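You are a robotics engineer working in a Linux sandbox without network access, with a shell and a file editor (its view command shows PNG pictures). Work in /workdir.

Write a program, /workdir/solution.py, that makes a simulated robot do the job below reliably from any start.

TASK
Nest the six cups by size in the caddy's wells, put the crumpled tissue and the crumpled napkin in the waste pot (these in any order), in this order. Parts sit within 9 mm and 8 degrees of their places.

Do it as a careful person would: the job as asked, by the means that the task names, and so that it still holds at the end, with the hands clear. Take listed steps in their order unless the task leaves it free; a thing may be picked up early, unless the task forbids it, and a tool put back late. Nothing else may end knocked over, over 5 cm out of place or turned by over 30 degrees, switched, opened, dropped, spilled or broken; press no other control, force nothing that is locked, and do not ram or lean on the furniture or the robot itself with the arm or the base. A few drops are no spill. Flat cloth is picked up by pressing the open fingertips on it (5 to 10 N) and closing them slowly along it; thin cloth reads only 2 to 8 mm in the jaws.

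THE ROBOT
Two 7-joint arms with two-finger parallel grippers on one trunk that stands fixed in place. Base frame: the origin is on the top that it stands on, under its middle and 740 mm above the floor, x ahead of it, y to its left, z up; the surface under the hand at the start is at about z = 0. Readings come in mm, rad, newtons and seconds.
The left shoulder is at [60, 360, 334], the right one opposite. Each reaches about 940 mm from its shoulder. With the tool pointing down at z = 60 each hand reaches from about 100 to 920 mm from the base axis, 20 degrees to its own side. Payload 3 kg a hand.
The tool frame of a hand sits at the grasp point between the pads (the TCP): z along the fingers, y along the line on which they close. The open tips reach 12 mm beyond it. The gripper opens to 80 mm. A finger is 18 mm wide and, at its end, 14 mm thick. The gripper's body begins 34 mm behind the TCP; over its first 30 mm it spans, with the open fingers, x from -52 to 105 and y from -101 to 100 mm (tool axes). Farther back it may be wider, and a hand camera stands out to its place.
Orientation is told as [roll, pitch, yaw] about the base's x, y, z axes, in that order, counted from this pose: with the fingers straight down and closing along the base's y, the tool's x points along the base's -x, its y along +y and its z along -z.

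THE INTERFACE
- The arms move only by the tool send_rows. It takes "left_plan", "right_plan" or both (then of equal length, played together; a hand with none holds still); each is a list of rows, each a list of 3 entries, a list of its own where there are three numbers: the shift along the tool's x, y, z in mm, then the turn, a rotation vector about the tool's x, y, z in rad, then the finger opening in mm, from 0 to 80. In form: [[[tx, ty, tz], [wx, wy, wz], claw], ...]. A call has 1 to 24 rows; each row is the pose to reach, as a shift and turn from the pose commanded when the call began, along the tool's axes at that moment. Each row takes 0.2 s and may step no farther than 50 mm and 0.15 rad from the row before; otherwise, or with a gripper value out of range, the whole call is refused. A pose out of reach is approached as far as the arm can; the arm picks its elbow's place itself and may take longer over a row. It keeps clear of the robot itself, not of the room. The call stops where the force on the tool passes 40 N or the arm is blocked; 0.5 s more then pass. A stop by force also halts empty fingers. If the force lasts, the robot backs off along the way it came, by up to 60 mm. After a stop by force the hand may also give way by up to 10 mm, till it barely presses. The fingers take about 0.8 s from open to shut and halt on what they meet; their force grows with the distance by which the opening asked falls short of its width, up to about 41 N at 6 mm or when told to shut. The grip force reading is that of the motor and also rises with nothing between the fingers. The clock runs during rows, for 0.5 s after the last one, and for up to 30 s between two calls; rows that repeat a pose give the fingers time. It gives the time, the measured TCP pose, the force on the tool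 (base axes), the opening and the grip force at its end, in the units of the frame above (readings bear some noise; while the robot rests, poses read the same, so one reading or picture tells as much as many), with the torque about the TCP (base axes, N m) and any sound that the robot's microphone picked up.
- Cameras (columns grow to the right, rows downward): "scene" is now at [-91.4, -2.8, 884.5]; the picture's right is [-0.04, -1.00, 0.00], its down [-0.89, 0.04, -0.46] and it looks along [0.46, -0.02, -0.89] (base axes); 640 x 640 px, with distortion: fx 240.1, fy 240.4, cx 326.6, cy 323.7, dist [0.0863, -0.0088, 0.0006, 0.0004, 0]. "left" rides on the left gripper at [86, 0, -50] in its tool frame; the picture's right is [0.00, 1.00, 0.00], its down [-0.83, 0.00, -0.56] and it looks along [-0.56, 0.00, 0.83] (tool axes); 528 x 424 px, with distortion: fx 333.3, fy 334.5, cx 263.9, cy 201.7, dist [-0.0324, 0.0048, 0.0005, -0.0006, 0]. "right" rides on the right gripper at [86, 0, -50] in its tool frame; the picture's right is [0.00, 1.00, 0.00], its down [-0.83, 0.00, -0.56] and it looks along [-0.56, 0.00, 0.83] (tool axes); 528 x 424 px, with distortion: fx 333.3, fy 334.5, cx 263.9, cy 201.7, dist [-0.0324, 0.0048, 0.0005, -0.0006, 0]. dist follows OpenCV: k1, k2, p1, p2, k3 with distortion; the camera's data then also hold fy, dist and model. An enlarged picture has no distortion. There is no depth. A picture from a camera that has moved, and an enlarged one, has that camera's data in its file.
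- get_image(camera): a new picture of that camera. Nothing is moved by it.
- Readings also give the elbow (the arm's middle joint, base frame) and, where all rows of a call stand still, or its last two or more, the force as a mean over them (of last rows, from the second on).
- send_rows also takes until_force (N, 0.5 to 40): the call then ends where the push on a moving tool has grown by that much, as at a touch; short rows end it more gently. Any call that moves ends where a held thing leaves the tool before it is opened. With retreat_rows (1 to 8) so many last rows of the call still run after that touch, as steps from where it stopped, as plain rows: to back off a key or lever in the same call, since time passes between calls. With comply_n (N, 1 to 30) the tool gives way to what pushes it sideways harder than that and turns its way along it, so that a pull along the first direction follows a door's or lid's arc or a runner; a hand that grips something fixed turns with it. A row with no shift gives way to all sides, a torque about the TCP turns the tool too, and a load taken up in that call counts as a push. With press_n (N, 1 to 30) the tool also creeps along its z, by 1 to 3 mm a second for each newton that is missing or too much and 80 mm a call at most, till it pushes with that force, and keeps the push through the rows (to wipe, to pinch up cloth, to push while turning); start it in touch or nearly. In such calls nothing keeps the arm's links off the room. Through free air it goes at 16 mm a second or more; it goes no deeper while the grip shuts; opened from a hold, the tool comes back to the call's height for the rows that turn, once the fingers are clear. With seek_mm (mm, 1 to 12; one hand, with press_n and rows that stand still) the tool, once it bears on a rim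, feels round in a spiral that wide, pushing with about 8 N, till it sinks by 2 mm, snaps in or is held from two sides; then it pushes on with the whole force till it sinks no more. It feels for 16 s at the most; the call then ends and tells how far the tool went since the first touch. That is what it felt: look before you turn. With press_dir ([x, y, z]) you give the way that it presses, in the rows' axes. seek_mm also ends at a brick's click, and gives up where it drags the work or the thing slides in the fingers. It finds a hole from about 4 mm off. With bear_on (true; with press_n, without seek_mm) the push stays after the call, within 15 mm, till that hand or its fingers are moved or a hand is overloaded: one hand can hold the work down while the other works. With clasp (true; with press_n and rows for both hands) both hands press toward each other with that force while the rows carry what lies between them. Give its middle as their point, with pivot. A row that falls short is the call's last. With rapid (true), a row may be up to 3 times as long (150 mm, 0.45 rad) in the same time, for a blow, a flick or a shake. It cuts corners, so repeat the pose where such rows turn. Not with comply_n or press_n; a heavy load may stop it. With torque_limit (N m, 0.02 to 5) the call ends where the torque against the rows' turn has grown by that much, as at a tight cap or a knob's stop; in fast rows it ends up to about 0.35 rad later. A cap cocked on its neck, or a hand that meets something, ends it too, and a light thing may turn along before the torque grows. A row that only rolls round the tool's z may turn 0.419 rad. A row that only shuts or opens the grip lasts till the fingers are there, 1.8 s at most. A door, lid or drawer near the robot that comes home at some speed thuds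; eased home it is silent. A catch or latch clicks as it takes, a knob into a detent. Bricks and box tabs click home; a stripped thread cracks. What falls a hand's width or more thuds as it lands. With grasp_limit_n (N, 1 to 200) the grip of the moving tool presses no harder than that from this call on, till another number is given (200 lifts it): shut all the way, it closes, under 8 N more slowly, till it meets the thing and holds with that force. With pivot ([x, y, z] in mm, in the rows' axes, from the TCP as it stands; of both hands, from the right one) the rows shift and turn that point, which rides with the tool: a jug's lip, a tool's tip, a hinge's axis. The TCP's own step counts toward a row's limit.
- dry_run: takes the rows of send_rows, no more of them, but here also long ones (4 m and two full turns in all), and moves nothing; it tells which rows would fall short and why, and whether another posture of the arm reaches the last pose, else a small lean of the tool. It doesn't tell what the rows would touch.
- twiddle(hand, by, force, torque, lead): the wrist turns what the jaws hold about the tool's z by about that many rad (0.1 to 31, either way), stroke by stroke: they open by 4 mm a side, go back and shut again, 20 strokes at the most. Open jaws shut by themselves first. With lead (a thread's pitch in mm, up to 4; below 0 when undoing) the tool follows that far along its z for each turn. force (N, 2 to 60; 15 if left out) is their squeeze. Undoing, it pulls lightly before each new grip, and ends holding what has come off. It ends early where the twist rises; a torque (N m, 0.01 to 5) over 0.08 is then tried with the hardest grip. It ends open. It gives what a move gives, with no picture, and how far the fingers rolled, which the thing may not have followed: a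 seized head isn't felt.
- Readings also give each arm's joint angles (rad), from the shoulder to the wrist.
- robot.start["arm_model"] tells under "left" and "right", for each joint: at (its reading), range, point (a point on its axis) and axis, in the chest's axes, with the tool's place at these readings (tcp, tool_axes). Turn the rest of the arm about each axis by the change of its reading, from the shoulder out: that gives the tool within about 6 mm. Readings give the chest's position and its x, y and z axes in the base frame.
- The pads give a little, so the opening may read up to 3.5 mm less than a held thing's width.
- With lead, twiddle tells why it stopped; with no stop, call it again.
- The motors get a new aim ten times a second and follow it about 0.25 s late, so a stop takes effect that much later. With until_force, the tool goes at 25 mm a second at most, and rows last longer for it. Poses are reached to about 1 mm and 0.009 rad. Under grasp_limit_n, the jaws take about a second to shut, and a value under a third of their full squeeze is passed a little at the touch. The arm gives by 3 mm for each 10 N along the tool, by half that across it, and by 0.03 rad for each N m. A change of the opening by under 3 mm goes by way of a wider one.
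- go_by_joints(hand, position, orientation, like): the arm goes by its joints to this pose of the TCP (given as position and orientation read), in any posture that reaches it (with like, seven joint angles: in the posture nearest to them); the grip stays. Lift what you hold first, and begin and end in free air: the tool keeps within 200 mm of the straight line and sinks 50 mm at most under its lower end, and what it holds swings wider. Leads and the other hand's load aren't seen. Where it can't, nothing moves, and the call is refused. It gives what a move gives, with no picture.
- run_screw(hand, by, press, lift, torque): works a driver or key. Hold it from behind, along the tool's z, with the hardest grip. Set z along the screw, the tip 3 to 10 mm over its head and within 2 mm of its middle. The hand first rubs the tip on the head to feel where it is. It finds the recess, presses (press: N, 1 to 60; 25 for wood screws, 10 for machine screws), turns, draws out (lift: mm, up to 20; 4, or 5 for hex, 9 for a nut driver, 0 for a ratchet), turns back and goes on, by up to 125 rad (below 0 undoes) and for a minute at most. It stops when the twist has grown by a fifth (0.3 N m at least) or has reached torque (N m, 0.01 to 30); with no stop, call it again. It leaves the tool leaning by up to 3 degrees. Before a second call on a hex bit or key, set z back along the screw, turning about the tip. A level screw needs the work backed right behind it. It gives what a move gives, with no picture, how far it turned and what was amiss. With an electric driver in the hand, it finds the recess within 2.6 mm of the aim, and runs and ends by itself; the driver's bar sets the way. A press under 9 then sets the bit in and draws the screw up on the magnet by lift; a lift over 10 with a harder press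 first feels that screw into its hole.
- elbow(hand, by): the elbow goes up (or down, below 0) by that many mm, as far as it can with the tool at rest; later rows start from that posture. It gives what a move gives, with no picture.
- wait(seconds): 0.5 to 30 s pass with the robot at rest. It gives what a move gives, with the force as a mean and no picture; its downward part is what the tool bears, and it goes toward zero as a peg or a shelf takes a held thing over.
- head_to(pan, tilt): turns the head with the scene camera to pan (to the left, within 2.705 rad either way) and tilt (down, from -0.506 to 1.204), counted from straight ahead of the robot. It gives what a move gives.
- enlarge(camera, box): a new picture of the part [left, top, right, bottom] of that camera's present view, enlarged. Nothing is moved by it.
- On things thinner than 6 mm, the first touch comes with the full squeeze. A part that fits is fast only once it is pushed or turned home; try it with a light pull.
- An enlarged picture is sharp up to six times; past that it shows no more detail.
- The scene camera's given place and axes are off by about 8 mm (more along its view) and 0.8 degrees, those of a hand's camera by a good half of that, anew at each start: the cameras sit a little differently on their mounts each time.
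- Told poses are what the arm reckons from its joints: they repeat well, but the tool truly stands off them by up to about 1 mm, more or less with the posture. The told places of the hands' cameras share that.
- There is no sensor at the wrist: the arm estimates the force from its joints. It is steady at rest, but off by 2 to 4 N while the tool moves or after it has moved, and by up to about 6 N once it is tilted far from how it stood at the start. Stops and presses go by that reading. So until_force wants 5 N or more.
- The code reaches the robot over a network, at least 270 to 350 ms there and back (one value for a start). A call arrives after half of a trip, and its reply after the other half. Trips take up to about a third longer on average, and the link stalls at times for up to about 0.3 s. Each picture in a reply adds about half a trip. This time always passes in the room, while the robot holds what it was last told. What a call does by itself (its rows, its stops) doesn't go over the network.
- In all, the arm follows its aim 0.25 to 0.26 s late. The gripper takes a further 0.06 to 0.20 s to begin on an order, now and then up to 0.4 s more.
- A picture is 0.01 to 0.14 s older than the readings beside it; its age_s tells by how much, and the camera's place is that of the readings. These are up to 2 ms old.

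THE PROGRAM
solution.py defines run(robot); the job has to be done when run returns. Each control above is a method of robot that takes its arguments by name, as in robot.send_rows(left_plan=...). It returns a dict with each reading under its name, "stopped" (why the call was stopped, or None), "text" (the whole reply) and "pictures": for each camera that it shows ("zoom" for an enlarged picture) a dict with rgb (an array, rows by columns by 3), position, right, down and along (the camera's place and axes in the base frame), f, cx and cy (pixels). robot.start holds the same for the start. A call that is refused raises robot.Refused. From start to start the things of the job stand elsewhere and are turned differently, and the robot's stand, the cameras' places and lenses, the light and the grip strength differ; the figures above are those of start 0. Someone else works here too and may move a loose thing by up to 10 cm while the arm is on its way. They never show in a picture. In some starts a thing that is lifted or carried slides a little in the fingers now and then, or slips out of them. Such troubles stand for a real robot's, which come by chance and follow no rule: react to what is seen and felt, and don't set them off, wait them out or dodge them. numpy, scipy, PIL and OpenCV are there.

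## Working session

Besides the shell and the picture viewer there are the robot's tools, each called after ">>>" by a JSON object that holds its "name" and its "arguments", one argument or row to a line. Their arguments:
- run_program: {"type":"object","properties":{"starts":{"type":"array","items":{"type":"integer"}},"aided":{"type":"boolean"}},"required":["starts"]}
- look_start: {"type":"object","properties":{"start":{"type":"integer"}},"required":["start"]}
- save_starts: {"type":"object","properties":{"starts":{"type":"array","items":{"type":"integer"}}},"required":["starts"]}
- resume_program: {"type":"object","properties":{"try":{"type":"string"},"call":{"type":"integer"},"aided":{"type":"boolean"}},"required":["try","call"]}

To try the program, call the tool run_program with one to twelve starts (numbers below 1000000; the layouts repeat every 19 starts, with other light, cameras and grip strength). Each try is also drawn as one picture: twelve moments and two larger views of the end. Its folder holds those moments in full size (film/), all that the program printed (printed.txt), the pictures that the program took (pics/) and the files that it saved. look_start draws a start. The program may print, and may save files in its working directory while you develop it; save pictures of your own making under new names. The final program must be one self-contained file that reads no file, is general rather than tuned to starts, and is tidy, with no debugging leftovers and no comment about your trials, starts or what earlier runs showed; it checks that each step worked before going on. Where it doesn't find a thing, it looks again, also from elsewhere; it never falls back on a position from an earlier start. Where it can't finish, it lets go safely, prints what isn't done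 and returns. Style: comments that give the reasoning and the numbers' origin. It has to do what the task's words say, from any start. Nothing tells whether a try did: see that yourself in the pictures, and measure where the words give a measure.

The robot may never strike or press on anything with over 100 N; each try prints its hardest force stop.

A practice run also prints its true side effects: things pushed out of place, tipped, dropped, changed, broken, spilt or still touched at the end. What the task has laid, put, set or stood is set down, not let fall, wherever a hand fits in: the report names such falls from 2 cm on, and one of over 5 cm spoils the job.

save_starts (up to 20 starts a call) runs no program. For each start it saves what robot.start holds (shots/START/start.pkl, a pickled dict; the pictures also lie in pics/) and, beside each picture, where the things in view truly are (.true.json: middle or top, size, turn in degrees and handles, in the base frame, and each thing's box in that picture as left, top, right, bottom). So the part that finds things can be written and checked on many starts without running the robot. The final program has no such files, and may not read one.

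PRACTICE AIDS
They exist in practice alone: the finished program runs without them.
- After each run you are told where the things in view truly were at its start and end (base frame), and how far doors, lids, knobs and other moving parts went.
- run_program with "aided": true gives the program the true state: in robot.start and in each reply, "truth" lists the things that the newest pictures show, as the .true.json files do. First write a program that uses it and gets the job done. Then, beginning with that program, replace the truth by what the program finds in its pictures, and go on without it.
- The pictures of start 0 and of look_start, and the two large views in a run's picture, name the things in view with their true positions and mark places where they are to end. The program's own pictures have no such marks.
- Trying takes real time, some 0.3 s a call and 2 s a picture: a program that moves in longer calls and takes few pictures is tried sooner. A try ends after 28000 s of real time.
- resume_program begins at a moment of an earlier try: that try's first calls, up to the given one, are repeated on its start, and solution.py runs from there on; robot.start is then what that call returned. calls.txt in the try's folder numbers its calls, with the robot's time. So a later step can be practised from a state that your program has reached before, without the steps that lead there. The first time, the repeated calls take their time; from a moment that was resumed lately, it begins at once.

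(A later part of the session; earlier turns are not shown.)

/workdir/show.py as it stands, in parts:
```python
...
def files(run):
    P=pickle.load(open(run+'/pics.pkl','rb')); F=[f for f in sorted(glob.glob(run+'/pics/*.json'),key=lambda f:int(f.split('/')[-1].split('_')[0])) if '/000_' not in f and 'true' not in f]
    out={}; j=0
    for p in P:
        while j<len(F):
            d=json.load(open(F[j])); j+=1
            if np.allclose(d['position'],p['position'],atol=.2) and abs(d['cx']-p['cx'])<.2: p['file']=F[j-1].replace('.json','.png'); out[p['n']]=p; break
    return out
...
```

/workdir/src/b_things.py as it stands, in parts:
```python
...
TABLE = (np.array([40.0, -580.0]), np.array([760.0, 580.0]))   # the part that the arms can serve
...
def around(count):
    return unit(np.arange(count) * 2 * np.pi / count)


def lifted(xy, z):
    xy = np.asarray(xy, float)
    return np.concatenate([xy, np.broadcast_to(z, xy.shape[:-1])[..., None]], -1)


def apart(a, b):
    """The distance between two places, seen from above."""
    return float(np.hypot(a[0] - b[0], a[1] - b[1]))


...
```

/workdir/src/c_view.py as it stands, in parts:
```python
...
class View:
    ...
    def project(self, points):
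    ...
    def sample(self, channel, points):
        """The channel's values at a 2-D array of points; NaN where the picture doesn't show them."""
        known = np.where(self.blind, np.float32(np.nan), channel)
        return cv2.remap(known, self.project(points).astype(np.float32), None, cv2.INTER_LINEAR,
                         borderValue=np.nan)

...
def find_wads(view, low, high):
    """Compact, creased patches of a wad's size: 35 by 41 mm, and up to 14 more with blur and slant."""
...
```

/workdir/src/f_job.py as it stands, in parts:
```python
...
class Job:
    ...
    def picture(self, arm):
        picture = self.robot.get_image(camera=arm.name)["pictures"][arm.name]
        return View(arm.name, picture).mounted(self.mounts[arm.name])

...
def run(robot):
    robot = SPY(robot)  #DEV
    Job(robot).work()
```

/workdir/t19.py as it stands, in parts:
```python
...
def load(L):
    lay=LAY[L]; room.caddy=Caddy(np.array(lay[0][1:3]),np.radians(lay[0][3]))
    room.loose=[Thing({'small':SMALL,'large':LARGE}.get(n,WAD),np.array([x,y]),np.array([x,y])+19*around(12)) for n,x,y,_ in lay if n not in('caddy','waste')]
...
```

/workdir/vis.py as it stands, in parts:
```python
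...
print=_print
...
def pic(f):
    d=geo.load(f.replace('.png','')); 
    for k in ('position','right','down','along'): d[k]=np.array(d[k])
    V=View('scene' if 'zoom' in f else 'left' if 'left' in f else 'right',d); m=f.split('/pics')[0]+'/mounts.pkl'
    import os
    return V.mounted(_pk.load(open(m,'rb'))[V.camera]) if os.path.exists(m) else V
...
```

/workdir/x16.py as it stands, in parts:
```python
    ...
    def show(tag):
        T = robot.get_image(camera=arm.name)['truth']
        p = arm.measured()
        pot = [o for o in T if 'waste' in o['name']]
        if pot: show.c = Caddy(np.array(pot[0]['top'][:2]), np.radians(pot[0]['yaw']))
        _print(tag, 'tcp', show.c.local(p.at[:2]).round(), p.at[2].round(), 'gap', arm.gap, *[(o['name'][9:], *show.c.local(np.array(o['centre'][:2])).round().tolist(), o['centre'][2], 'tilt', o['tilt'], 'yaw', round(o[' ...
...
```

```bash
cd /workdir; grep -v "score\|contrast\|dry left\|dry right\|hold slid" runs/066_start423/log.txt | sed -n '/plan .*paper wad/,$p' | cut -c1-230 | head -60; echo; grep -h "short [lr].*None" runs/06[2-6]*/log.txt | cut -c1-150 | head -30
```

```text
 530.8 #275 plan left paper wad at [215. 266.] cost 27.2 pick yaw -0.52 lean 0.60 room 23 place yaw 0.06 lean [-0. -0.] z 48 room 11 refusals 3 spot None
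 535.4 #277 seen paper wad [214.5 266. ] err None
 535.4 #281 plan left paper wad at [214. 266.] cost 28.8 pick yaw -0.79 lean 0.60 room 23 place yaw -3.08 lean [0. 0.] z 70 room 16 refusals 3 spot None
 542.4 #284 seen paper wad [214. 266.] err None
 549.6 #289 wad gap 38.0 alike 0.93 
 561.1 #295 plan left paper wad at [214. 266.] cost 18.6 pick yaw -3.08 lean -0.00 room 103 place yaw 0.06 lean [-0. -0.] z 48 room 11 refusals 1 spot None
 578.5 #299 short left goal [ 93.3 -88.6 109. ] now [ 93.5 -88.7 168.9]: None
 578.5 #300 pot edge 30 points, [1.35 1.75]
 588.5 #303 pot gap 38.0 z 51.7 short 0.8 off [ 0.4 -0.6  0.1]
 595.2 #307 short left goal [ 93.3 -88.6 250. ] now [ 93.2 -88.7 159.2]: None
 595.2 #307 move setback: the left arm stopped short (out of reach)
 595.2 #307 Setback: the left arm stopped short (out of reach).
 622.1 #317 searching
 627.3 #320 searching
 632.4 #323 searching
 637.8 #326 searching
 645.6 #328 survey caddy [187. -82.] -176 err None p[735 168] p[ 209 -266]
 650.6 #331 plan left paper wad at [735. 168.] cost 20.4 pick yaw -3.14 lean 0.45 room 33 place yaw -3.08 lean [0. 0.] z 70 room 16 refusals 1 spot None
 657.9 #333 STOP send_rows stopped in row 5 (left hand): the force on the tool passed its limit at 40 N (the readings are from after the stop); the commanded pose is now the measured one
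 657.9 #333 short left goal [735.  168.5 250. ] now [648.2 371.7 369.6]: stopped in row 5 (left hand): the force on the tool passed its limit at 40 N (the readings are from after the stop); the commanded pose is now the measured o
 657.9 #333 move setback: the left arm stopped short (stopped in row 5 (left hand): the force on the tool passed its limit at 40 N (the readings are from after the stop); the commanded pose is now the measured one)
 658.9 #334 Setback: the left arm stopped short (stopped in row 5 (left hand): the force on the tool passed its limit at 40 N (the readings are from after the stop); the commanded pose is now the measured one).
 667.6 #339 survey caddy [187. -82.] -176 err None p[ 208 -266] p[735 168]
 674.7 #342 plan right paper wad at [ 208. -266.] cost 15.0 pick yaw -0.26 lean 0.60 room 13 place yaw -0.26 lean [0.  0.3] z 17 room 36 refusals 1 spot [440.   0.]
 679.3 #344 seen paper wad [ 210. -266.] err None
 679.3 #345 plan right paper wad at [ 210. -266.] cost 10.4 pick yaw -0.26 lean 0.60 room 13 place yaw 0.00 lean [0.  0.3] z 17 room 39 refusals 0 spot [440.   0.]
 684.6 #348 seen paper wad [ 211.5 -266. ] err None
 692.3 #353 wad gap 33.1 alike 0.94 
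 705.7 #358 short right goal [440.    0.   15.6] now [ 4.407e+02 -1.000e-01  1.910e+01]: stopped in row 4 (right hand): the force on the tool changed by as much as was asked; the commanded pose now lies on the row's line, as far a
 716.7 #364 survey caddy [187. -82.] -176 err None p[442   0] p[735 168]
 726.4 #368 plan right paper wad at [442.  -0.] cost 19.5 pick yaw 0.00 lean 0.30 room 39 place yaw 3.21 lean [0.  0.2] z 53 room 13 refusals 2 spot None
 732.1 #370 seen paper wad [443.5   1.5] err None
 732.1 #371 plan right paper wad at [444.   2.] cost 19.3 pick yaw 0.00 lean 0.30 room 39 place yaw 3.21 lean [0.  0.2] z 53 room 13 refusals 0 spot None
 737.3 #374 seen paper wad [443.5   1. ] err None
 744.9 #379 wad gap 32.9 alike 0.89 
 757.8 #387 plan right paper wad at [444.   1.] cost 29.4 pick yaw 3.20 lean 0.20 room 126 place yaw 3.20 lean [0.12 0.2 ] z 53 room 7 refusals 3 spot None
 769.0 #391 pot edge 23 points, [1.37 1.93]
 775.0 #394 pot gap 32.9 z 53.0 short -0.5 off [-0.1  0.1  0.1]
 782.9 #399 pot change [3702, 3026, 2415, 1746]
 800.2 #405 survey caddy [186. -81.] -177 err None p[735 168]
 808.6 #408 plan left paper wad at [735. 168.] cost 20.8 pick yaw -0.79 lean 0.00 room 20 place yaw 0.05 lean [-0.  -0.1] z 62 room 9 refusals 1 spot None
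 812.9 #409 STOP send_rows stopped in row 14 (left hand): the force on the tool passed its limit at 40 N (the readings are from after the stop); the commanded pose is now the measured one
 812.9 #409 short left goal [735.  168.5 250. ] now [688.1 276.8 313.9]: stopped in row 14 (left hand): the force on the tool passed its limit at 40 N (the readings are from after the stop); the commanded pose is now the measured 
 812.9 #409 move setback: the left arm stopped short (stopped in row 14 (left hand): the force on the tool passed its limit at 40 N (the readings are from after the stop); the commanded pose is now the measured one)
 813.9 #410 Setback: the left arm stopped short (stopped in row 14 (left hand): the force on the tool passed its limit at 40 N (the readings are from after the stop); the commanded pose is now the measured one).
 821.2 #415 survey caddy [186. -81.] -177 err None p[735 168]
 829.2 #418 plan right paper wad at [735. 168.] cost 21.5 pick yaw 3.67 lean 0.45 room 33 place yaw 3.19 lean [0.  0.3] z 57 room 8 refusals 1 spot None
 837.0 #420 STOP send_rows stopped in row 6 (right hand): the force on the tool passed its limit at 40 N (the readings are from after the stop); the commanded pose is now the measured one
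 837.0 #420 short right goal [735.  168.5 250. ] now [ 650.3 -171.3  368.7]: stopped in row 6 (right hand): the force on the tool passed its limit at 40 N (the readings are from after the stop); the commanded pose is now the measu
 837.0 #420 move setback: the right arm stopped short (stopped in row 6 (right hand): the force on the tool passed its limit at 40 N (the readings are from after the stop); the commanded pose is now the measured one)
 838.1 #421 Setback: the right arm stopped short (stopped in row 6 (right hand): the force on the tool passed its limit at 40 N (the readings are from after the stop); the commanded pose is now the measured one).
 844.5 #425 survey caddy [186. -81.] -177 err None p[735 168]
 844.5 #426 plan left paper wad at [735. 168.] cost 1.6 pick yaw -2.36 lean 0.30 room 28 place yaw -0.52 lean [0.  0.3] z 17 room 25 refusals 0 spot [440.   0.]
 854.0 #428 STOP send_rows stopped in row 5 (left hand): the force on the tool passed its limit at 40 N (the readings are from after the stop); the commanded pose is now the measured one
 854.0 #428 short left goal [735.  168.5 250. ] now [649.3 368.8 368.1]: stopped in row 5 (left hand): the force on the tool passed its limit at 40 N (the readings are from after the stop); the commanded pose is now the measured o
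 854.0 #428 move setback: the left arm stopped short (stopped in row 5 (left hand): the force on the tool passed its limit at 40 N (the readings are from after the stop); the commanded pose is now the measured one)
 855.1 #429 Setback: the left arm stopped short (stopped in row 5 (left hand): the force on the tool passed its limit at 40 N (the readings are from after the stop); the commanded pose is now the measured one).
 860.4 #433 survey caddy [186. -81.] -177 err None p[735 168]
 867.9 #436 plan left paper wad at [735. 168.] cost 22.9 pick yaw -3.14 lean 0.45 room 33 place yaw 0.05 lean [-0.  -0.1] z 62 room 9 refusals 1 spot None
 875.1 #438 STOP send_rows stopped in row 5 (left hand): the force on the tool passed its limit at 40 N (the readings are from after the stop); the commanded pose is now the measured one

 361.2 #174 short left goal [128.7  13.1 185. ] now [129.5  10.4 178.2]: None
 423.7 #204 short right goal [127.2  12.9 196.5] now [128.3  15.7 191.2]: None
 422.8 #214 short right goal [128.2  14.5 201.7] now [129.7  16.2 194.7]: None
 239.5 #137 short right goal [ 223.4 -367.3  250. ] now [ 223.1 -366.6  203.5]: None
 353.1 #174 short left goal [127.5  13.9 185.7] now [128.9  11.8 178.1]: None
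 360.0 #175 short left goal [288.3  82.3 184.2] now [289.3  80.8 176.6]: None
 362.6 #176 short left goal [260.1 137.8 185.8] now [261.4 136.9 180. ]: None
 410.2 #204 short right goal [363.6  39.3 202.2] now [365.3  39.9 195.1]: None
 375.5 #174 short left goal [127.9  13.9 185.3] now [128.7  11.5 178.3]: None
 609.0 #319 short right goal [ 409.1 -368.5  362. ] now [ 309.7 -141.1  269.1]: None
 578.5 #299 short left goal [ 93.3 -88.6 109. ] now [ 93.5 -88.7 168.9]: None
 595.2 #307 short left goal [ 93.3 -88.6 250. ] now [ 93.2 -88.7 159.2]: None
 380.4 #177 short left goal [286.7 -81.  183.5] now [287.5 -83.3 174.4]: None
 446.5 #215 short right goal [362.2  39.6 199.2] now [363.9  41.  191.5]: None
```

```bash
cd /workdir; cat vis.py | head -40; cat t45.py; cat show.py; python3 - <<'E'
import pickle
P=pickle.load(open('runs/066_start423/pics.pkl','rb'))
for i,p in enumerate(P):
    if 305<p['n']<330: print(i,p['n'],p['tags'][:4],[round(x) for x in p['position']])
E
ls runs/066_start423/pics | sed -n '150,200p' | tr '\n' ' '
```

```text
import numpy as np,cv2,dev,time,json,glob,geo
for f in ('a_head','b_things','c_view','d_arm','e_room','f_job','z_dev'): exec(open('/workdir/src/'+f+'.py').read(),globals())
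print=_print
def LOG(t,l=1): print('  ',t)
def pic(f):
    d=geo.load(f.replace('.png','')); 
    for k in ('position','right','down','along'): d[k]=np.array(d[k])
    V=View('scene' if 'zoom' in f else 'left' if 'left' in f else 'right',d); m=f.split('/pics')[0]+'/mounts.pkl'
    import os
    return V.mounted(_pk.load(open(m,'rb'))[V.camera]) if os.path.exists(m) else V
def hand_pose(V):
    # tool pose from the told camera
    c,s=np.cos(.595),np.sin(.595); C=np.array([[0,1,0],[-c,0,-s],[-s,0,c]]); axes=np.array([V.picture[k] for k in ('right','down','along')]).T@C
    return V.picture['position']-axes@CAMERA_PLACE,axes
from vis import *
import vis, show, sys
vis.LOG=lambda t,l=1: None
ims=[]
for run,lo,hi,at in (('066_start423',317,327,(735,168)),('063_start409',350,389,(364,-417)),('063_start409',548,606,(132,245))):
    P=show.files('runs/'+run)
    for n,p in P.items():
        if lo<=n<=hi and 'zoom' not in p['file']:
            V=pic(p['file'])
            for w in find_wads(V,np.array(at)-30.,np.array(at)+30.):
                if apart(w.at,at)<20:
                    ray=lifted(w.at,13.)-V.position; print(run,n,w.at,np.ptp(w.outline,axis=0),'dist',np.linalg.norm(ray).round(),'slant',np.degrees(np.arctan2(np.hypot(*ray[:2]),-ray[2])).round())
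                    im=V.picture['rgb'].copy(); cv2.polylines(im,[V.project(lifted(w.outline,13.)).astype(np.int32)],True,(255,0,0)); ims.append(im)
cv2.imwrite('m.png',np.hstack(ims[:3])[...,::-1])
"""python3 show.py RUN COLS n n n … : pictures by the log's call numbers"""
import sys,pickle,glob,json,numpy as np,mont
def files(run):
    P=pickle.load(open(run+'/pics.pkl','rb')); F=[f for f in sorted(glob.glob(run+'/pics/*.json'),key=lambda f:int(f.split('/')[-1].split('_')[0])) if '/000_' not in f and 'true' not in f]
    out={}; j=0
    for p in P:
        while j<len(F):
            d=json.load(open(F[j])); j+=1
            if np.allclose(d['position'],p['position'],atol=.2) and abs(d['cx']-p['cx'])<.2: p['file']=F[j-1].replace('.json','.png'); out[p['n']]=p; break
    return out
if __name__=='__main__':
    run=glob.glob('runs/'+sys.argv[1])[0]; P=files(run)
    fs=[P[max(k for k in P if k<=int(n))]['file'] for n in sys.argv[3:]]; print(fs); mont.mont(fs,cols=int(sys.argv[2]),w=528)
80 313 ['head_view', 'find_caddy', 'survey', 'one_round'] [-95, -7, 882]
81 314 ['head_view', 'find_caddy', 'survey', 'one_round'] [-95, -7, 882]
82 317 ['picture', 'hand_view', 'look_from', 'search_views'] [243, 464, 437]
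83 320 ['picture', 'hand_view', 'look_from', 'search_views'] [458, 355, 437]
84 323 ['picture', 'hand_view', 'look_from', 'search_views'] [171, 198, 437]
85 326 ['picture', 'hand_view', 'look_from', 'search_views'] [491, 76, 436]
310_zoom.png 311_zoom.json 311_zoom.png 320_left.json 320_left.png 327_left.json 327_left.png 330_left.json 330_left.png 332_left.json 332_left.png 337_left.json 337_left.png 342_left.json 342_left.png 344_left.json 344_left.png 358_zoom.json 358_zoom.png 359_zoom.json 359_zoom.png 362_left.json 362_left.png 366_left.json 366_left.png 369_left.json 369_left.png 372_left.json 372_left.png 385_zoom.json 385_zoom.png 386_zoom.json 386_zoom.png 391_right.json 391_right.png 395_right.json 395_right.png 398_right.json 398_right.png 401_right.json 401_right.png 411_zoom.json 411_zoom.png 412_zoom.json 412_zoom.png 419_right.json 419_right.png 423_right.json 423_right.png 426_right.json 426_right.png 
```

```bash
cd /workdir; python3 t45.py
```

```text
063_start409 604 [131.5 245. ] [29. 36.] dist 334.0 slant 13.0
```

View /workdir/m.png

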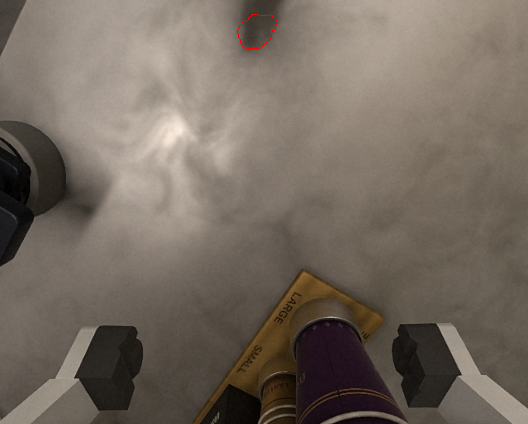

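```bash
cd /workdir; cat > t46.py <<'E'
from vis import *
import vis, show, sys
vis.LOG=lambda t,l=1: None
ims=[]
P=show.files('runs/066_start423')
for n,p in P.items():
    if 315<=n<=327 and 'zoom' not in p['file']:
        V=pic(p['file'])
        for w in find_wads(V,*TABLE):
            ray=lifted(w.at,13.)-V.position; print(n,w.at,np.ptp(w.outline,axis=0),'dist',np.linalg.norm(ray).round(),'slant',np.degrees(np.arctan2(np.hypot(*ray[:2]),-ray[2])).round())
            if apart(w.at,(735,168))<20:
                im=V.picture['rgb'].copy(); cv2.polylines(im,[V.project(lifted(w.outline,13.)).astype(np.int32)],True,(255,0,0)); ims.append(im)
cv2.imwrite('m.png',np.hstack(ims[:3])[...,::-1])
E
python3 t46.py; python3 - <<'E'
import json,glob
# spread of true places over the 19 layouts
import pickle
rows={}
for f in sorted(glob.glob('/workdir/shots/*/pics/*scene*.true.json'))+sorted(glob.glob('/workdir/shots/*/*scene*.true.json')):
    s=int(f.split('shots/')[1].split('/')[0]); T=json.load(open(f))
    T=T if isinstance(T,list) else T.get('things',T)
    rows[s]=T
for s in sorted(rows)[:22]:
    T=rows[s]
    print(s,'cup xmax %.0f'%max([o['centre'][0] for o in T if 'cup' in o['name']] or [0]),'wads',[(round(o['centre'][0]),round(o['centre'][1])) for o in T if 'crumpled' in o['name']],'caddy',[(round(o['centre'][0]),round(o['centre'][1])) for o in T if 'caddy' in o['name']])
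E
```

```text
323 [  64.  -279.5] [42. 39.] dist 650.0 slant 49.0
326 [735.  168.5] [28. 31.] dist 497.0 slant 32.0
0 cup xmax 483 wads [(282, -323), (263, 416)] caddy [(268, 17)]
1 cup xmax 591 wads [(310, -413), (298, 326)] caddy [(325, -100)]
2 cup xmax 532 wads [(352, -359), (387, 287)] caddy [(314, -122)]
3 cup xmax 525 wads [(263, -433), (401, 310)] caddy [(278, -61)]
4 cup xmax 557 wads [(256, -205), (233, 301)] caddy [(312, -26)]
5 cup xmax 484 wads [(210, -266), (215, 268)] caddy [(186, -82)]
6 cup xmax 577 wads [(456, -302), (314, 346)] caddy [(321, -12)]
7 cup xmax 631 wads [(287, -258), (509, 236)] caddy [(283, 4)]
8 cup xmax 471 wads [(258, -335), (360, 298)] caddy [(263, 58)]
9 cup xmax 599 wads [(378, -348), (366, 322)] caddy [(227, -39)]
10 cup xmax 552 wads [(211, -308), (405, 281)] caddy [(366, -40)]
11 cup xmax 579 wads [(435, -353), (344, 429)] caddy [(293, 50)]
12 cup xmax 600 wads [(232, -329), (426, 335)] caddy [(260, -37)]
13 cup xmax 582 wads [(302, -294), (387, 411)] caddy [(269, 72)]
14 cup xmax 570 wads [(437, -421), (356, 299)] caddy [(231, -133)]
15 cup xmax 531 wads [(193, -263), (322, 447)] caddy [(201, 43)]
16 cup xmax 555 wads [(342, -318), (278, 326)] caddy [(329, -171)]
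17 cup xmax 426 wads [(404, -361), (457, 344)] caddy [(250, -13)]
18 cup xmax 631 wads [(316, -350), (276, 315)] caddy [(338, -95)]
```

View /workdir/m.png

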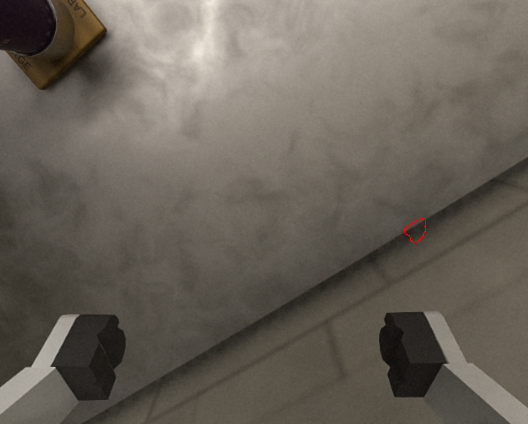

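```bash
cd /workdir; cat > t47.py <<'E'
from vis import *
import vis, show, sys, pickle
from multiprocessing import Pool
vis.LOG=lambda t,l=1: None
W={}
for s in range(19):
    f=(glob.glob('/workdir/shots/%d/pics/*scene*.true.json'%s)+glob.glob('/workdir/shots/%d/*scene*.true.json'%s))[0]
    T=json.load(open(f)); T=T if isinstance(T,list) else T.get('things',T)
    W[s]=T
def one(run):
    out=[]; s=int(run.split('start')[1])%19
    P=show.files(run)
    for n,p in P.items():
        if 'zoom' in p['file'] or not any(t in p['tags'] for t in ('search_views','confirm','calibrate')): continue
        V=pic(p['file'])
        for w in find_wads(V,*TABLE):
            pts=lifted(w.at+np.concatenate([r*around(16) for r in (3,6,9,12)]),13.)[None]
            ring=lifted(w.at+45*around(32),0.)[None]
            o=min(W[s],key=lambda o:apart(o['centre'],w.at))
            L=V.sample(V.light,pts)
            out.append((run,n,w.at,o['name'],apart(o['centre'],w.at),np.nanmedian(L),np.nanmax(L),np.nanmedian(V.sample(V.warm,pts)),np.nanmedian(V.sample(V.light,ring)),np.ptp(w.outline@around(24).T,axis=0).min(),p['file']))
    return out
if __name__=='__main__':
    runs=sorted(glob.glob('runs/059*')+glob.glob('runs/063*')+glob.glob('runs/066*'))
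    with Pool(8) as pool: R=sum(pool.map(one,runs),[])
    pickle.dump(R,open('t47.pkl','wb')); print(len(R))
E
nproc; time python3 t47.py 2>&1 | tail -3
python3 - <<'E'
import pickle,numpy as np
R=pickle.load(open('/workdir/t47.pkl','rb'))
for key in ('tissue','napkin'):
    A=np.array([r[5:10] for r in R if key in r[3] and r[4]<15]); print(key,len(A))
    for i,n in enumerate(('light','max','warm','ring','wmin')): print('  ',n,np.nanpercentile(A[:,i],[0,1,5,50,95,100]).round(2))
    print('   rel',np.nanpercentile(A[:,0]-A[:,3],[0,1,5,50,95,100]).round(2))
print('others')
for r in R:
    if not ('crumpled' in r[3] and r[4]<15) and r[7]<0.3 and r[5]<-0.1: print(r[0][5:],r[1],r[2].round(),r[3][:14],round(r[4]),np.round(r[5:10],2))
E
```

```text
2
    raise self._value
KeyError: 'centre'
real	0m6.091s
user	0m7.983s
sys	0m2.579s
Traceback (most recent call last):
  File "<stdin>", line 2, in <module>
FileNotFoundError: [Errno 2] No such file or directory: '/workdir/t47.pkl'
```

```bash
cd /workdir; sed -i "s/    W\[s\]=T/    W[s]=[o for o in T if 'centre' in o]/; s/Pool(8)/Pool(2)/" t47.py; time python3 t47.py 2>&1 | tail -3
python3 - <<'E'
import pickle,numpy as np
R=pickle.load(open('/workdir/t47.pkl','rb'))
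for key in ('tissue','napkin'):
    A=np.array([r[5:10] for r in R if key in r[3] and r[4]<15]); print(key,len(A))
    for i,n in enumerate(('light','max','warm','ring','wmin')): print('  ',n,np.nanpercentile(A[:,i],[0,1,5,50,95,100]).round(2))
    print('   rel',np.nanpercentile(A[:,0]-A[:,3],[0,1,5,50,95,100]).round(2))
print('others')
for r in R:
    if not ('crumpled' in r[3] and r[4]<15) and r[7]<0.3 and r[5]<-0.1: print(r[0][5:],r[1],r[2].round(),r[3][:14],round(r[4]),np.round(r[5:10],2))
E
```

```text
943
tissue 276
   light [-0.52 -0.22 -0.08  0.29  0.48  0.57]
   max [0.04 0.12 0.22 0.47 0.65 0.71]
   warm [-0.01 -0.01  0.    0.03  0.07  0.11]
   ring [-0.45 -0.39 -0.3   0.03  0.73  0.88]
   wmin [27.18 27.46 29.68 40.92 47.25 51.62]
   rel [-0.7  -0.62 -0.44  0.24  0.59  0.78]
napkin 215
   light [-0.97 -0.87 -0.5  -0.09  0.05  0.21]
   max [-0.35 -0.28 -0.18  0.08  0.25  0.4 ]
   warm [0.13 0.39 0.4  0.43 0.47 0.54]
   ring [-0.27 -0.26 -0.18  0.22  0.67  0.74]
   wmin [28.   31.   36.74 42.43 47.   49.  ]
   rel [-1.64 -1.14 -0.8  -0.32 -0.02  0.17]
others
059_start304 34 [425. 338.] large used cup 22 [-9.700e-01  5.200e-01 -1.000e-02  2.300e-01  3.115e+01]
059_start304 130 [ 487. -428.] large used cup 180 [-1.400e-01 -7.000e-02  2.000e-02 -1.300e-01  3.446e+01]
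059_start304 156 [ 269. -162.] small used cup 80 [-0.82  0.78  0.03 -0.16 27.42]
059_start304 259 [286. 478.] crumpled napki 66 [-9.800e-01  1.700e-01  2.000e-02 -7.000e-02  4.172e+01]
059_start304 259 [286. 358.] crumpled napki 63 [-1.020e+00  2.400e-01  2.000e-02 -2.500e-01  4.041e+01]
059_start305 13 [ 552. -329.] small used cup 140 [-0.82  0.39 -0.03 -0.72 27.84]
059_start305 28 [189.  95.] large used cup 39 [-1.51 -0.46  0.12  0.48 34.  ]
059_start305 34 [194.  92.] large used cup 45 [-0.74  0.32  0.13  0.5  29.  ]
059_start305 185 [127. 102.] large used cup 42 [-1.34 -0.34  0.05 -0.22 29.89]
059_start305 213 [ 116. -414.] crumpled tissu 194 [-0.77 -0.54  0.13 -0.27 36.35]
059_start305 307 [ 347. -463.] crumpled tissu 62 [-1.13  0.18  0.06 -0.26 42.57]
059_start305 307 [ 320. -343.] large used cup 39 [-8.900e-01  3.700e-01  4.000e-02  5.000e-02  4.291e+01]
059_start305 315 [ 348. -466.] crumpled tissu 65 [-1.15  0.19  0.07 -0.25 42.57]
059_start305 315 [ 319. -346.] large used cup 42 [-9.200e-01  3.800e-01  4.000e-02  7.000e-02  4.168e+01]
059_start306 10 [ 480. -276.] large used cup 17 [-0.93 -0.34 -0.09 -0.18 39.92]
059_start306 10 [437. -87.] small used cup 5 [-0.2   0.52  0.16  0.09 44.83]
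059_start306 34 [208. 131.] large used cup 24 [-1.39 -0.92  0.09  0.51 34.  ]
059_start306 51 [ 242. -252.] small used cup 51 [-1.65  0.11 -0.04 -0.66 29.55]
059_start306 130 [ 112. -412.] small used cup 187 [-0.73 -0.19  0.13 -0.21 37.48]
059_start306 305 [ 370. -310.] crumpled tissu 53 [-1.28 -0.26  0.   -0.06 33.08]
059_start306 305 [ 297. -386.] crumpled tissu 61 [-1.230e+00  5.100e-01  1.000e-02  2.300e-01  3.761e+01]
059_start307 29 [459.  86.] large used cup 24 [-1.420e+00 -7.800e-01  4.000e-02  1.000e-02  3.227e+01]
059_start307 48 [736. -62.] small used cup 211 [-1.090e+00 -5.000e-02  6.000e-02  3.000e-02  3.516e+01]
059_start307 271 [ 320. -410.] crumpled tissu 61 [-6.200e-01  5.900e-01 -1.000e-02 -0.000e+00  3.889e+01]
059_start307 271 [ 238. -494.] crumpled tissu 65 [-0.77  0.46  0.   -0.3  40.31]
059_start308 28 [235. 318.] crumpled napki 17 [-7.600e-01 -2.000e-02  1.000e-01 -2.000e-02  3.195e+01]
059_start308 77 [722. 127.] small used cup 210 [-3.500e-01  2.800e-01  1.000e-02 -2.000e-02  2.828e+01]
059_start308 144 [ 332. -397.] large used cup 117 [-0.71 -0.44  0.07 -0.95 31.57]
059_start309 10 [278. 118.] large used cup 21 [-1.140e+00 -6.200e-01  1.000e-02  2.600e-01  3.672e+01]
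059_start309 16 [ 291. -334.] large used cup 100 [-0.99 -0.18  0.05 -0.19 27.42]
059_start309 28 [286. 108.] large used cup 24 [-1.49 -0.98  0.11  0.29 33.15]
059_start309 80 [ 226. -264.] crumpled tissu 17 [-5.900e-01  3.200e-01  7.000e-02 -1.000e-02  3.898e+01]
059_start309 223 [124.  92.] large used cup 174 [-1.38e+00 -1.29e+00 -2.00e-02 -1.36e+00  3.20e+01]
059_start309 290 [254. 307.] crumpled napki 56 [-1.010e+00  1.800e-01  2.000e-02 -2.200e-01  3.168e+01]
059_start309 290 [198. 209.] crumpled napki 61 [-9.500e-01  2.900e-01  2.000e-02 -1.200e-01  3.209e+01]
059_start309 328 [ 240. -214.] crumpled tissu 59 [-6.300e-01  6.000e-01  0.000e+00  1.000e-02  3.984e+01]
059_start309 328 [ 210. -331.] crumpled tissu 65 [-0.6   0.43 -0.   -0.29 39.97]
059_start310 28 [ 329. -226.] large used cup 21 [-1.19 -0.44 -0.   -0.25 37.  ]
059_start310 34 [ 329. -276.] large used cup 30 [-9.400e-01  6.000e-02 -2.000e-02 -8.700e-01  3.136e+01]
059_start310 74 [598. 154.] large used cup 27 [-4.7e-01  6.8e-01  4.0e-02 -2.0e-02  3.9e+01]
059_start310 74 [ 314. -238.] large used cup 19 [-0.72  0.05 -0.07 -0.   27.75]
059_start310 103 [109. 120.] large used cup 21 [-1.630e+00 -1.280e+00  6.000e-02  1.000e-02  3.108e+01]
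059_start310 135 [ 348. -110.] cup caddy 102 [-1.09  0.09  0.04 -0.53 28.55]
059_start310 135 [138. 139.] large used cup 32 [-1.68 -0.97  0.1   0.17 28.99]
059_start310 223 [356. 310.] crumpled napki 55 [-1.060e+00  1.900e-01  3.000e-02 -2.000e-01  3.845e+01]
059_start310 223 [303. 406.] crumpled napki 61 [-1.29 -0.08  0.05 -0.04 37.75]
059_start313 10 [316. 177.] large used cup 19 [-1.400e+00 -8.200e-01  3.000e-02  5.300e-01  3.277e+01]
059_start313 28 [322. 167.] large used cup 25 [-1.5  -0.81  0.16  0.34 27.89]
059_start313 106 [ 160. -148.] cup caddy 128 [-1.600e+00 -4.000e-02  3.000e-02  9.200e-01  3.308e+01]
059_start315 13 [ 428. -226.] large used cup 71 [-1.240e+00 -7.200e-01 -2.000e-02 -1.010e+00  3.192e+01]
059_start315 28 [346. 281.] large used cup 27 [-1.59 -1.2   0.18  0.52 27.99]
059_start315 111 [ 137. -132.] small used cup 26 [-1.46e+00 -3.00e-02  5.00e-02 -7.40e-01  3.17e+01]
059_start315 139 [656. 332.] large used cup 152 [-0.91 -0.59 -0.07 -1.11 27.65]
059_start315 220 [ 376. -536.] crumpled tissu 192 [-0.59 -0.53  0.05 -0.42 38.38]
059_start315 256 [398. 395.] crumpled napki 64 [-1.32 -0.06  0.05 -0.23 39.17]
059_start319 16 [ 455. -223.] large used cup 32 [-1.13e+00 -3.20e-01  2.00e-02 -6.40e-01  2.80e+01]
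059_start319 274 [328.  54.] small used cup 112 [-0.82  0.22  0.17  0.46 28.  ]
059_start319 302 [346. 386.] crumpled napki 66 [-1.01  0.2  -0.   -0.41 43.84]
059_start319 340 [ 238. -292.] crumpled tissu 53 [-1.140e+00  9.000e-02  1.000e-02 -1.700e-01  3.758e+01]
059_start322 10 [322. 120.] large used cup 27 [-1.64 -1.17  0.13  0.45 29.99]
059_start322 13 [ 477. -370.] large used cup 23 [-0.98 -0.36  0.18 -0.47 43.59]
059_start322 229 [314. 366.] crumpled napki 64 [-1.    0.21 -0.   -0.19 39.72]
059_start322 229 [284. 250.] crumpled napki 65 [-1.01  0.24  0.   -0.35 39.6 ]
059_start322 264 [ 356. -294.] crumpled tissu 69 [-7.300e-01  5.100e-01 -1.000e-02 -1.400e-01  4.319e+01]
059_start322 264 [ 325. -415.] crumpled tissu 66 [-1.03  0.21 -0.   -0.39 43.11]
059_start354 10 [329. 164.] large used cup 23 [-1.210e+00 -7.300e-01  1.000e-02  5.600e-01  3.148e+01]
059_start354 37 [597. -28.] small used cup 42 [-0.47  0.05  0.09 -0.14 28.  ]
059_start354 48 [142. -19.] cup caddy 119 [-1.31 -1.01  0.12  0.04 28.99]
059_start354 77 [ 340. -304.] large used cup 28 [-1.06 -0.91  0.08 -0.81 33.23]
059_start354 181 [550. 105.] small used cup 104 [-8.3e-01  2.5e-01  2.0e-02  6.0e-02  3.6e+01]
059_start354 278 [ 562. -244.] large used cup 210 [-0.35 -0.27  0.07 -0.25 35.52]
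059_start354 345 [ 262. -383.] crumpled tissu 62 [-8.700e-01  4.100e-01 -3.000e-02 -2.200e-01  4.186e+01]
059_start354 353 [ 262. -381.] crumpled tissu 60 [-8.9e-01  4.0e-01 -2.0e-02 -1.5e-01  4.0e+01]
059_start354 353 [ 149. -363.] crumpled tissu 90 [-0.31 -0.07  0.03 -0.1  28.53]
063_start400 308 [ 344. -460.] crumpled tissu 59 [-1.17e+00  0.00e+00 -2.00e-02 -2.60e-01  3.90e+01]
063_start401 10 [ 478. -276.] large used cup 19 [-0.95 -0.29 -0.07 -0.21 36.45]
063_start401 171 [102. 184.] large used cup 110 [-1.040e+00 -6.800e-01 -2.000e-02 -1.160e+00  2.728e+01]
063_start401 265 [ 364. -298.] crumpled tissu 62 [-1.34 -0.36  0.07 -0.08 39.1 ]
063_start401 265 [ 288. -376.] crumpled tissu 67 [-1.38  0.45  0.08  0.31 41.98]
063_start402 10 [138. 136.] large used cup 25 [-1.78 -0.77  0.13  0.13 28.89]
063_start402 80 [218.  65.] large used cup 128 [-0.13  0.85  0.13 -0.2  27.37]
063_start403 37 [  66. -438.] crumpled tissu 301 [-0.48 -0.12  0.09 -0.41 34.33]
063_start403 37 [ 124. -408.] crumpled tissu 243 [-0.66 -0.39  0.13 -0.35 36.28]
063_start403 107 [134.  70.] large used cup 28 [-1.71 -1.24  0.12  0.09 28.28]
063_start403 235 [ 308. -146.] crumpled tissu 79 [-1.62 -0.28  0.17  0.34 39.87]
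063_start403 307 [ 115. -452.] crumpled tissu 284 [-0.77  0.68  0.17 -0.03 29.12]
063_start404 10 [ 336. -244.] large used cup 22 [-0.93 -0.23 -0.06 -0.07 34.54]
063_start404 28 [286. 107.] large used cup 25 [-1.49 -1.11  0.08  0.41 31.49]
063_start404 31 [ 110. -205.] small used cup 15 [-1.2   0.4   0.23  0.28 36.  ]
063_start404 48 [ 434. -140.] small used cup 25 [-0.79  0.36  0.26  0.13 32.61]
063_start404 161 [ 224. -140.] cup caddy 69 [-0.35  0.29  0.05 -0.44 27.32]
063_start404 190 [328. -14.] small used cup 62 [-1.09 -1.01  0.12  0.05 40.85]
063_start404 218 [  76. -244.] small used cup 42 [-0.74  0.77  0.06 -0.21 28.  ]
063_start404 318 [ 242. -214.] crumpled tissu 61 [-7.600e-01  4.800e-01 -0.000e+00  2.000e-02  3.972e+01]
063_start404 318 [ 211. -330.] crumpled tissu 64 [-0.94  0.22 -0.   -0.31 39.19]
063_start405 38 [ 118. -406.] large used cup 267 [-0.68 -0.47  0.1  -0.42 40.61]
063_start405 107 [ 294. -236.] large used cup 39 [-1.38 -0.56 -0.05 -0.26 32.  ]
063_start405 107 [ 45. -12.] small used cup 110 [-7.1e-01  4.7e-01  2.0e-02  2.8e-01  2.8e+01]
063_start406 10 [424. -52.] small used cup 3 [-0.16  0.66  0.13  0.12 49.5 ]
063_start406 131 [756. 270.] large used cup 174 [-1.190e+00  4.000e-02 -2.000e-02 -9.800e-01  2.828e+01]
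063_start406 131 [752. 357.] large used cup 241 [-1.44 -0.74 -0.06 -1.11 35.36]
063_start406 215 [117. 304.] large used cup 104 [-7.5e-01 -5.5e-01  9.0e-02  1.0e-02  4.0e+01]
063_start406 296 [ 112. -418.] crumpled tissu 237 [-0.83 -0.21  0.12 -0.31 28.99]
063_start407 10 [246. 252.] large used cup 75 [-6.200e-01 -4.300e-01  2.000e-02  2.300e-01  4.577e+01]
063_start407 13 [ 451. -286.] large used cup 95 [-1.09e+00 -3.30e-01 -1.00e-02 -9.40e-01  3.20e+01]
063_start407 16 [119. 303.] large used cup 112 [-0.41  0.25  0.08  0.53 27.58]
063_start407 37 [  66. -438.] crumpled tissu 218 [-0.48 -0.16  0.1  -0.45 35.78]
063_start407 268 [416. 268.] large used cup 55 [-1.29 -0.05  0.05 -0.21 42.  ]
063_start407 268 [362. 364.] crumpled napki 66 [-1.080e+00  6.000e-02  3.000e-02  6.000e-02  3.818e+01]
063_start407 301 [ 280. -397.] crumpled tissu 66 [-1.08  0.11  0.   -0.46 43.14]
063_start408 10 [ 398. -190.] large used cup 25 [-9.700e-01 -2.300e-01 -3.000e-02 -1.500e-01  3.677e+01]
063_start408 28 [324. 170.] large used cup 22 [-1.5  -0.93  0.05  0.13 34.09]
063_start408 108 [ 157. -148.] cup caddy 130 [-1.7  -0.13  0.13  0.88 33.08]
063_start408 192 [268. 124.] large used cup 91 [-1.09  0.09  0.03 -0.15 30.  ]
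063_start409 10 [236. 144.] large used cup 52 [-1.1  -0.53  0.1   0.2  31.75]
063_start409 13 [ 546. -375.] large used cup 120 [-1.160e+00 -2.700e-01 -1.000e-02 -8.300e-01  3.878e+01]
063_start409 47 [ 496. -272.] large used cup 26 [-8.600e-01 -2.300e-01 -2.000e-02 -1.300e-01  2.801e+01]
063_start409 77 [606. 270.] large used cup 113 [-1.240e+00  3.100e-01  1.000e-02 -1.170e+00  2.755e+01]
063_start409 187 [114. 304.] large used cup 148 [-0.67 -0.35  0.08  0.15 30.41]
063_start409 323 [ 260. -336.] crumpled tissu 57 [-1.140e+00  1.800e-01  2.000e-02  3.000e-02  3.465e+01]
063_start409 323 [ 182. -260.] crumpled tissu 56 [-1.020e+00  2.200e-01  1.000e-02  4.500e-01  3.465e+01]
063_start409 364 [ 68. 277.] large used cup 164 [-0.28  0.21  0.05 -0.22 27.45]
063_start409 370 [111. 298.] large used cup 146 [-0.73 -0.36  0.09  0.07 31.54]
063_start409 451 [ 119. -424.] crumpled tissu 148 [-6.900e-01 -5.700e-01  1.000e-01 -2.000e-02  4.313e+01]
063_start409 533 [ 124. -412.] crumpled tissu 135 [-0.68 -0.44  0.1   0.16 39.84]
063_start409 570 [118. 302.] large used cup 145 [-7.100e-01 -3.700e-01  9.000e-02  3.000e-02  3.221e+01]
063_start471 10 [274. 275.] large used cup 22 [-1.29 -0.7   0.04  0.56 29.99]
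063_start471 160 [320. 278.] large used cup 30 [-1.48 -0.12  0.12  0.46 28.  ]
063_start471 219 [344. 392.] crumpled napki 59 [-1.080e+00  2.000e-01  1.000e-02 -3.600e-01  3.988e+01]
063_start471 260 [ 238. -290.] crumpled tissu 52 [-1.180e+00 -9.000e-02  3.000e-02 -1.200e-01  3.731e+01]
063_start490 10 [274. 279.] large used cup 20 [-1.21  0.26  0.03  0.51 27.3 ]
063_start490 28 [111. 284.] large used cup 181 [-0.45 -0.12  0.07 -0.17 42.  ]
063_start490 74 [756. 428.] large used cup 323 [-9.600e-01  2.000e-02 -0.000e+00 -1.040e+00  2.754e+01]
063_start490 172 [320. 282.] large used cup 28 [-1.54 -0.68  0.1   0.43 33.  ]
063_start490 231 [345. 391.] crumpled napki 61 [-1.100e+00  1.700e-01  1.000e-02 -4.100e-01  3.931e+01]
063_start490 273 [ 237. -294.] crumpled tissu 54 [-1.120e+00  1.100e-01  1.000e-02 -9.000e-02  3.248e+01]
066_start410 10 [ 377. -152.] large used cup 20 [-1.18 -0.46 -0.04 -0.36 35.04]
066_start410 19 [650. 104.] large used cup 120 [-8.500e-01  4.300e-01  2.000e-02  1.800e-01  2.853e+01]
066_start410 28 [349. 284.] large used cup 22 [-1.58 -1.08  0.11  0.45 31.04]
066_start410 48 [ 108. -419.] small used cup 268 [-0.88  0.49  0.12 -0.16 28.  ]
066_start410 224 [404. 396.] crumpled napki 68 [-1.22e+00 -1.00e-02  3.00e-02 -2.00e-01  4.00e+01]
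066_start410 224 [347. 497.] crumpled napki 68 [-1.110e+00  1.000e-01  3.000e-02  1.000e-02  3.838e+01]
066_start410 258 [ 440. -284.] crumpled tissu 70 [-1.32 -0.09  0.06  0.37 42.64]
066_start410 258 [ 380. -388.] crumpled tissu 65 [-1.38 -0.19  0.1   0.06 40.  ]
066_start411 13 [ 406. -208.] large used cup 115 [-0.82 -0.46  0.   -0.16 31.  ]
066_start411 28 [338. 156.] large used cup 24 [-1.55 -1.03  0.08  0.11 29.21]
066_start411 28 [205. 230.] large used cup 23 [-1.78 -0.09  0.1  -0.28 38.18]
066_start411 31 [ 48. -16.] cup caddy 213 [-1.11 -0.99  0.08  0.27 29.88]
066_start411 34 [198. 228.] large used cup 23 [-1.58 -1.16  0.06  0.36 32.96]
066_start411 37 [ 120. -418.] crumpled tissu 142 [-0.66 -0.52  0.08 -0.33 30.2 ]
066_start411 100 [616. -59.] small used cup 75 [-0.55 -0.22  0.07 -0.32 28.  ]
066_start411 150 [ 122. -408.] crumpled tissu 135 [-0.85 -0.28  0.16 -0.29 33.96]
066_start411 228 [ 444. -308.] large used cup 80 [-0.9  -0.83  0.2  -0.58 29.48]
066_start411 331 [466. 286.] crumpled napki 63 [-1.04e+00  1.70e-01  2.00e-02 -3.90e-01  4.10e+01]
066_start411 331 [368. 340.] crumpled napki 59 [-1.050e+00  1.600e-01  3.000e-02  1.400e-01  3.751e+01]
066_start411 366 [ 274. -370.] crumpled tissu 58 [-1.16e+00  2.00e-02 -1.00e-02 -1.20e-01  3.90e+01]
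066_start411 366 [ 222. -273.] small used cup 53 [-7.500e-01  5.300e-01 -2.000e-02  5.400e-01  3.606e+01]
066_start412 13 [ 472. -174.] large used cup 41 [-9.100e-01 -1.400e-01  1.000e-02 -3.400e-01  3.452e+01]
066_start412 37 [ 118. -414.] crumpled tissu 219 [-0.66 -0.47  0.12 -0.38 32.53]
066_start412 237 [398. 488.] crumpled napki 78 [-1.23e+00 -2.00e-02  3.00e-02  3.00e-02  4.28e+01]
066_start412 268 [ 125. -398.] crumpled tissu 206 [-0.72 -0.26  0.11 -0.24 30.  ]
066_start412 320 [ 346. -330.] crumpled tissu 57 [-1.29 -0.04  0.06 -0.31 40.  ]
066_start412 320 [ 295. -238.] crumpled tissu 57 [-1.030e+00  2.800e-01  3.000e-02  1.000e-01  3.677e+01]
066_start412 343 [508.  24.] small used cup 50 [-8.000e-01  3.900e-01 -1.000e-02 -7.000e-02  3.948e+01]
066_start412 343 [425. -60.] small used cup 69 [-0.91  0.39 -0.   -0.18 40.09]
066_start419 28 [191.  95.] large used cup 40 [-1.04 -0.12  0.07  0.52 28.  ]
066_start419 34 [614. 186.] large used cup 115 [-0.7   0.68  0.16  0.12 30.  ]
066_start419 90 [ 200. -203.] small used cup 37 [-0.8   0.15 -0.04  0.16 27.63]
066_start419 323 [ 346. -464.] crumpled tissu 62 [-1.08e+00  1.70e-01  1.00e-02 -2.30e-01  4.10e+01]
066_start421 10 [141. 132.] large used cup 29 [-1.86 -0.62  0.12  0.18 28.  ]
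066_start421 80 [ 504. -264.] large used cup 24 [-1.27 -0.42  0.1  -0.2  45.25]
066_start421 315 [  70. -440.] crumpled tissu 193 [-0.35 -0.08  0.06 -0.3  28.98]
066_start421 319 [ 324. -414.] crumpled tissu 64 [-7.100e-01  5.200e-01 -1.000e-02 -7.000e-02  4.031e+01]
066_start421 319 [ 240. -496.] crumpled tissu 67 [-0.81  0.46  0.   -0.27 39.6 ]
066_start422 16 [ 138. -120.] small used cup 27 [-0.71 -0.29  0.18  0.57 29.32]
066_start422 107 [132.  75.] large used cup 23 [-1.67 -1.2   0.19  0.12 36.77]
066_start422 208 [ 678. -349.] small used cup 271 [-7.60e-01 -1.00e-01  1.00e-02 -7.10e-01  2.77e+01]
066_start422 243 [251. 367.] crumpled napki 68 [-6.500e-01  1.100e-01  2.000e-02 -3.000e-02  4.031e+01]
066_start423 10 [ 337. -246.] large used cup 21 [-0.89 -0.22 -0.06 -0.04 32.68]
066_start423 10 [284. 115.] large used cup 19 [-1.4  -0.88  0.05  0.31 47.94]
066_start423 16 [ 340. -248.] large used cup 16 [-0.97 -0.28 -0.09 -0.19 46.67]
066_start423 28 [286. 106.] large used cup 26 [-1.49 -0.63  0.12  0.37 28.39]
066_start423 31 [ 112. -202.] small used cup 18 [-0.88  0.5   0.22  0.31 33.88]
066_start423 48 [ 436. -138.] small used cup 24 [-0.82  0.35  0.25  0.15 31.11]
066_start423 48 [84. 15.] cup caddy 141 [-1.4  -0.04  0.12 -0.12 31.  ]
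066_start423 187 [45. 10.] cup caddy 169 [-1.11 -0.89  0.09 -0.91 30.45]
066_start423 244 [124. 306.] crumpled napki 99 [-4.40e-01  2.50e-01  3.00e-02  1.90e-01  3.17e+01]
066_start423 284 [269. 290.] crumpled napki 58 [-9.600e-01  2.400e-01  1.000e-02 -2.500e-01  4.031e+01]
066_start423 284 [189. 210.] crumpled napki 63 [-1.0e+00  3.0e-01  1.0e-02 -5.0e-02  3.8e+01]
066_start423 326 [735. 168.] large used cup 251 [-0.63 -0.19  0.04 -0.13 28.  ]
066_start423 348 [ 212. -330.] crumpled tissu 65 [-0.94  0.2  -0.   -0.37 42.45]
066_start423 374 [478. -58.] small used cup 78 [-9.800e-01  2.600e-01 -1.000e-02 -3.100e-01  4.366e+01]
066_start424 13 [ 318. -358.] large used cup 113 [-0.71 -0.21  0.1  -0.98 27.36]
066_start424 74 [596. 158.] large used cup 24 [-0.64  0.71  0.09  0.   40.85]
066_start424 106 [ 45. -16.] small used cup 107 [-0.91  0.42  0.08  0.31 28.  ]
066_start424 194 [  72. -138.] small used cup 70 [-1.19 -1.1  -0.2  -0.22 31.11]
066_start424 257 [338. 410.] crumpled napki 68 [-1.06e+00  1.30e-01  1.00e-02 -1.40e-01  3.90e+01]
066_start424 257 [338. 290.] crumpled napki 60 [-1.08  0.2   0.   -0.34 39.  ]
066_start425 10 [426. -56.] small used cup 4 [-2.100e-01  6.000e-01  1.400e-01  2.000e-02  5.091e+01]
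066_start425 10 [210. 213.] large used cup 28 [-1.69 -1.23  0.15  0.29 30.58]
066_start425 47 [703.  49.] large used cup 122 [-1.11 -0.15  0.09 -0.04 28.99]
066_start425 77 [730. 194.] large used cup 109 [-1.260e+00  2.100e-01  3.000e-02 -9.700e-01  3.111e+01]
066_start425 301 [ 340. -292.] crumpled tissu 64 [-1.19e+00  3.00e-02  2.00e-02 -1.30e-01  3.90e+01]
066_start426 28 [410. 140.] small used cup 3 [-0.23  0.54  0.19  0.07 51.62]
066_start426 50 [414. 140.] small used cup 2 [-0.46  0.55  0.14 -0.06 45.77]
066_start426 78 [ 346. -303.] crumpled tissu 94 [-8.30e-01 -4.90e-01 -3.00e-02 -1.06e+00  3.60e+01]
066_start426 266 [402. 250.] crumpled napki 64 [-1.1e+00  1.5e-01  1.0e-02 -2.6e-01  3.8e+01]
066_start426 266 [374. 360.] crumpled napki 63 [-1.140e+00  9.000e-02  2.000e-02 -6.000e-02  3.754e+01]
066_start426 297 [  92. -434.] crumpled tissu 193 [-0.71 -0.3   0.11 -0.45 28.55]
066_start426 301 [ 290. -380.] crumpled tissu 55 [-1.18e+00  1.20e-01 -2.00e-02 -2.20e-01  3.60e+01]
066_start426 301 [ 264. -276.] small used cup 37 [-1.080e+00  1.500e-01  2.000e-02  1.300e-01  3.294e+01]
066_start428 28 [221. 172.] large used cup 21 [-1.57 -1.11  0.11  0.44 36.24]
066_start428 47 [ 496. -274.] large used cup 26 [-9.200e-01 -3.000e-01 -2.000e-02 -1.600e-01  2.827e+01]
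066_start428 59 [757. -58.] small used cup 213 [-1.030e+00 -5.900e-01  2.000e-02 -3.000e-02  3.498e+01]
066_start428 116 [ 118. -412.] crumpled tissu 140 [-0.71 -0.39  0.12 -0.27 31.82]
066_start428 198 [113. 306.] large used cup 151 [-0.65 -0.34  0.08  0.1  28.99]
066_start428 267 [ 258. -338.] crumpled tissu 56 [-9.800e-01 -1.100e-01 -1.000e-02  1.000e-02  3.694e+01]
066_start509 10 [274. 269.] large used cup 27 [-1.27  0.36  0.05  0.59 30.06]
066_start509 160 [322. 280.] large used cup 32 [-1.5  -0.16  0.1   0.48 33.  ]
066_start509 219 [342. 392.] crumpled napki 58 [-1.100e+00  1.200e-01  1.000e-02 -3.900e-01  4.068e+01]
066_start509 257 [ 236. -294.] crumpled tissu 53 [-1.250e+00 -3.000e-02  2.000e-02 -6.000e-02  3.121e+01]
real	3m18.003s
user	5m18.428s
sys	0m36.762s
```

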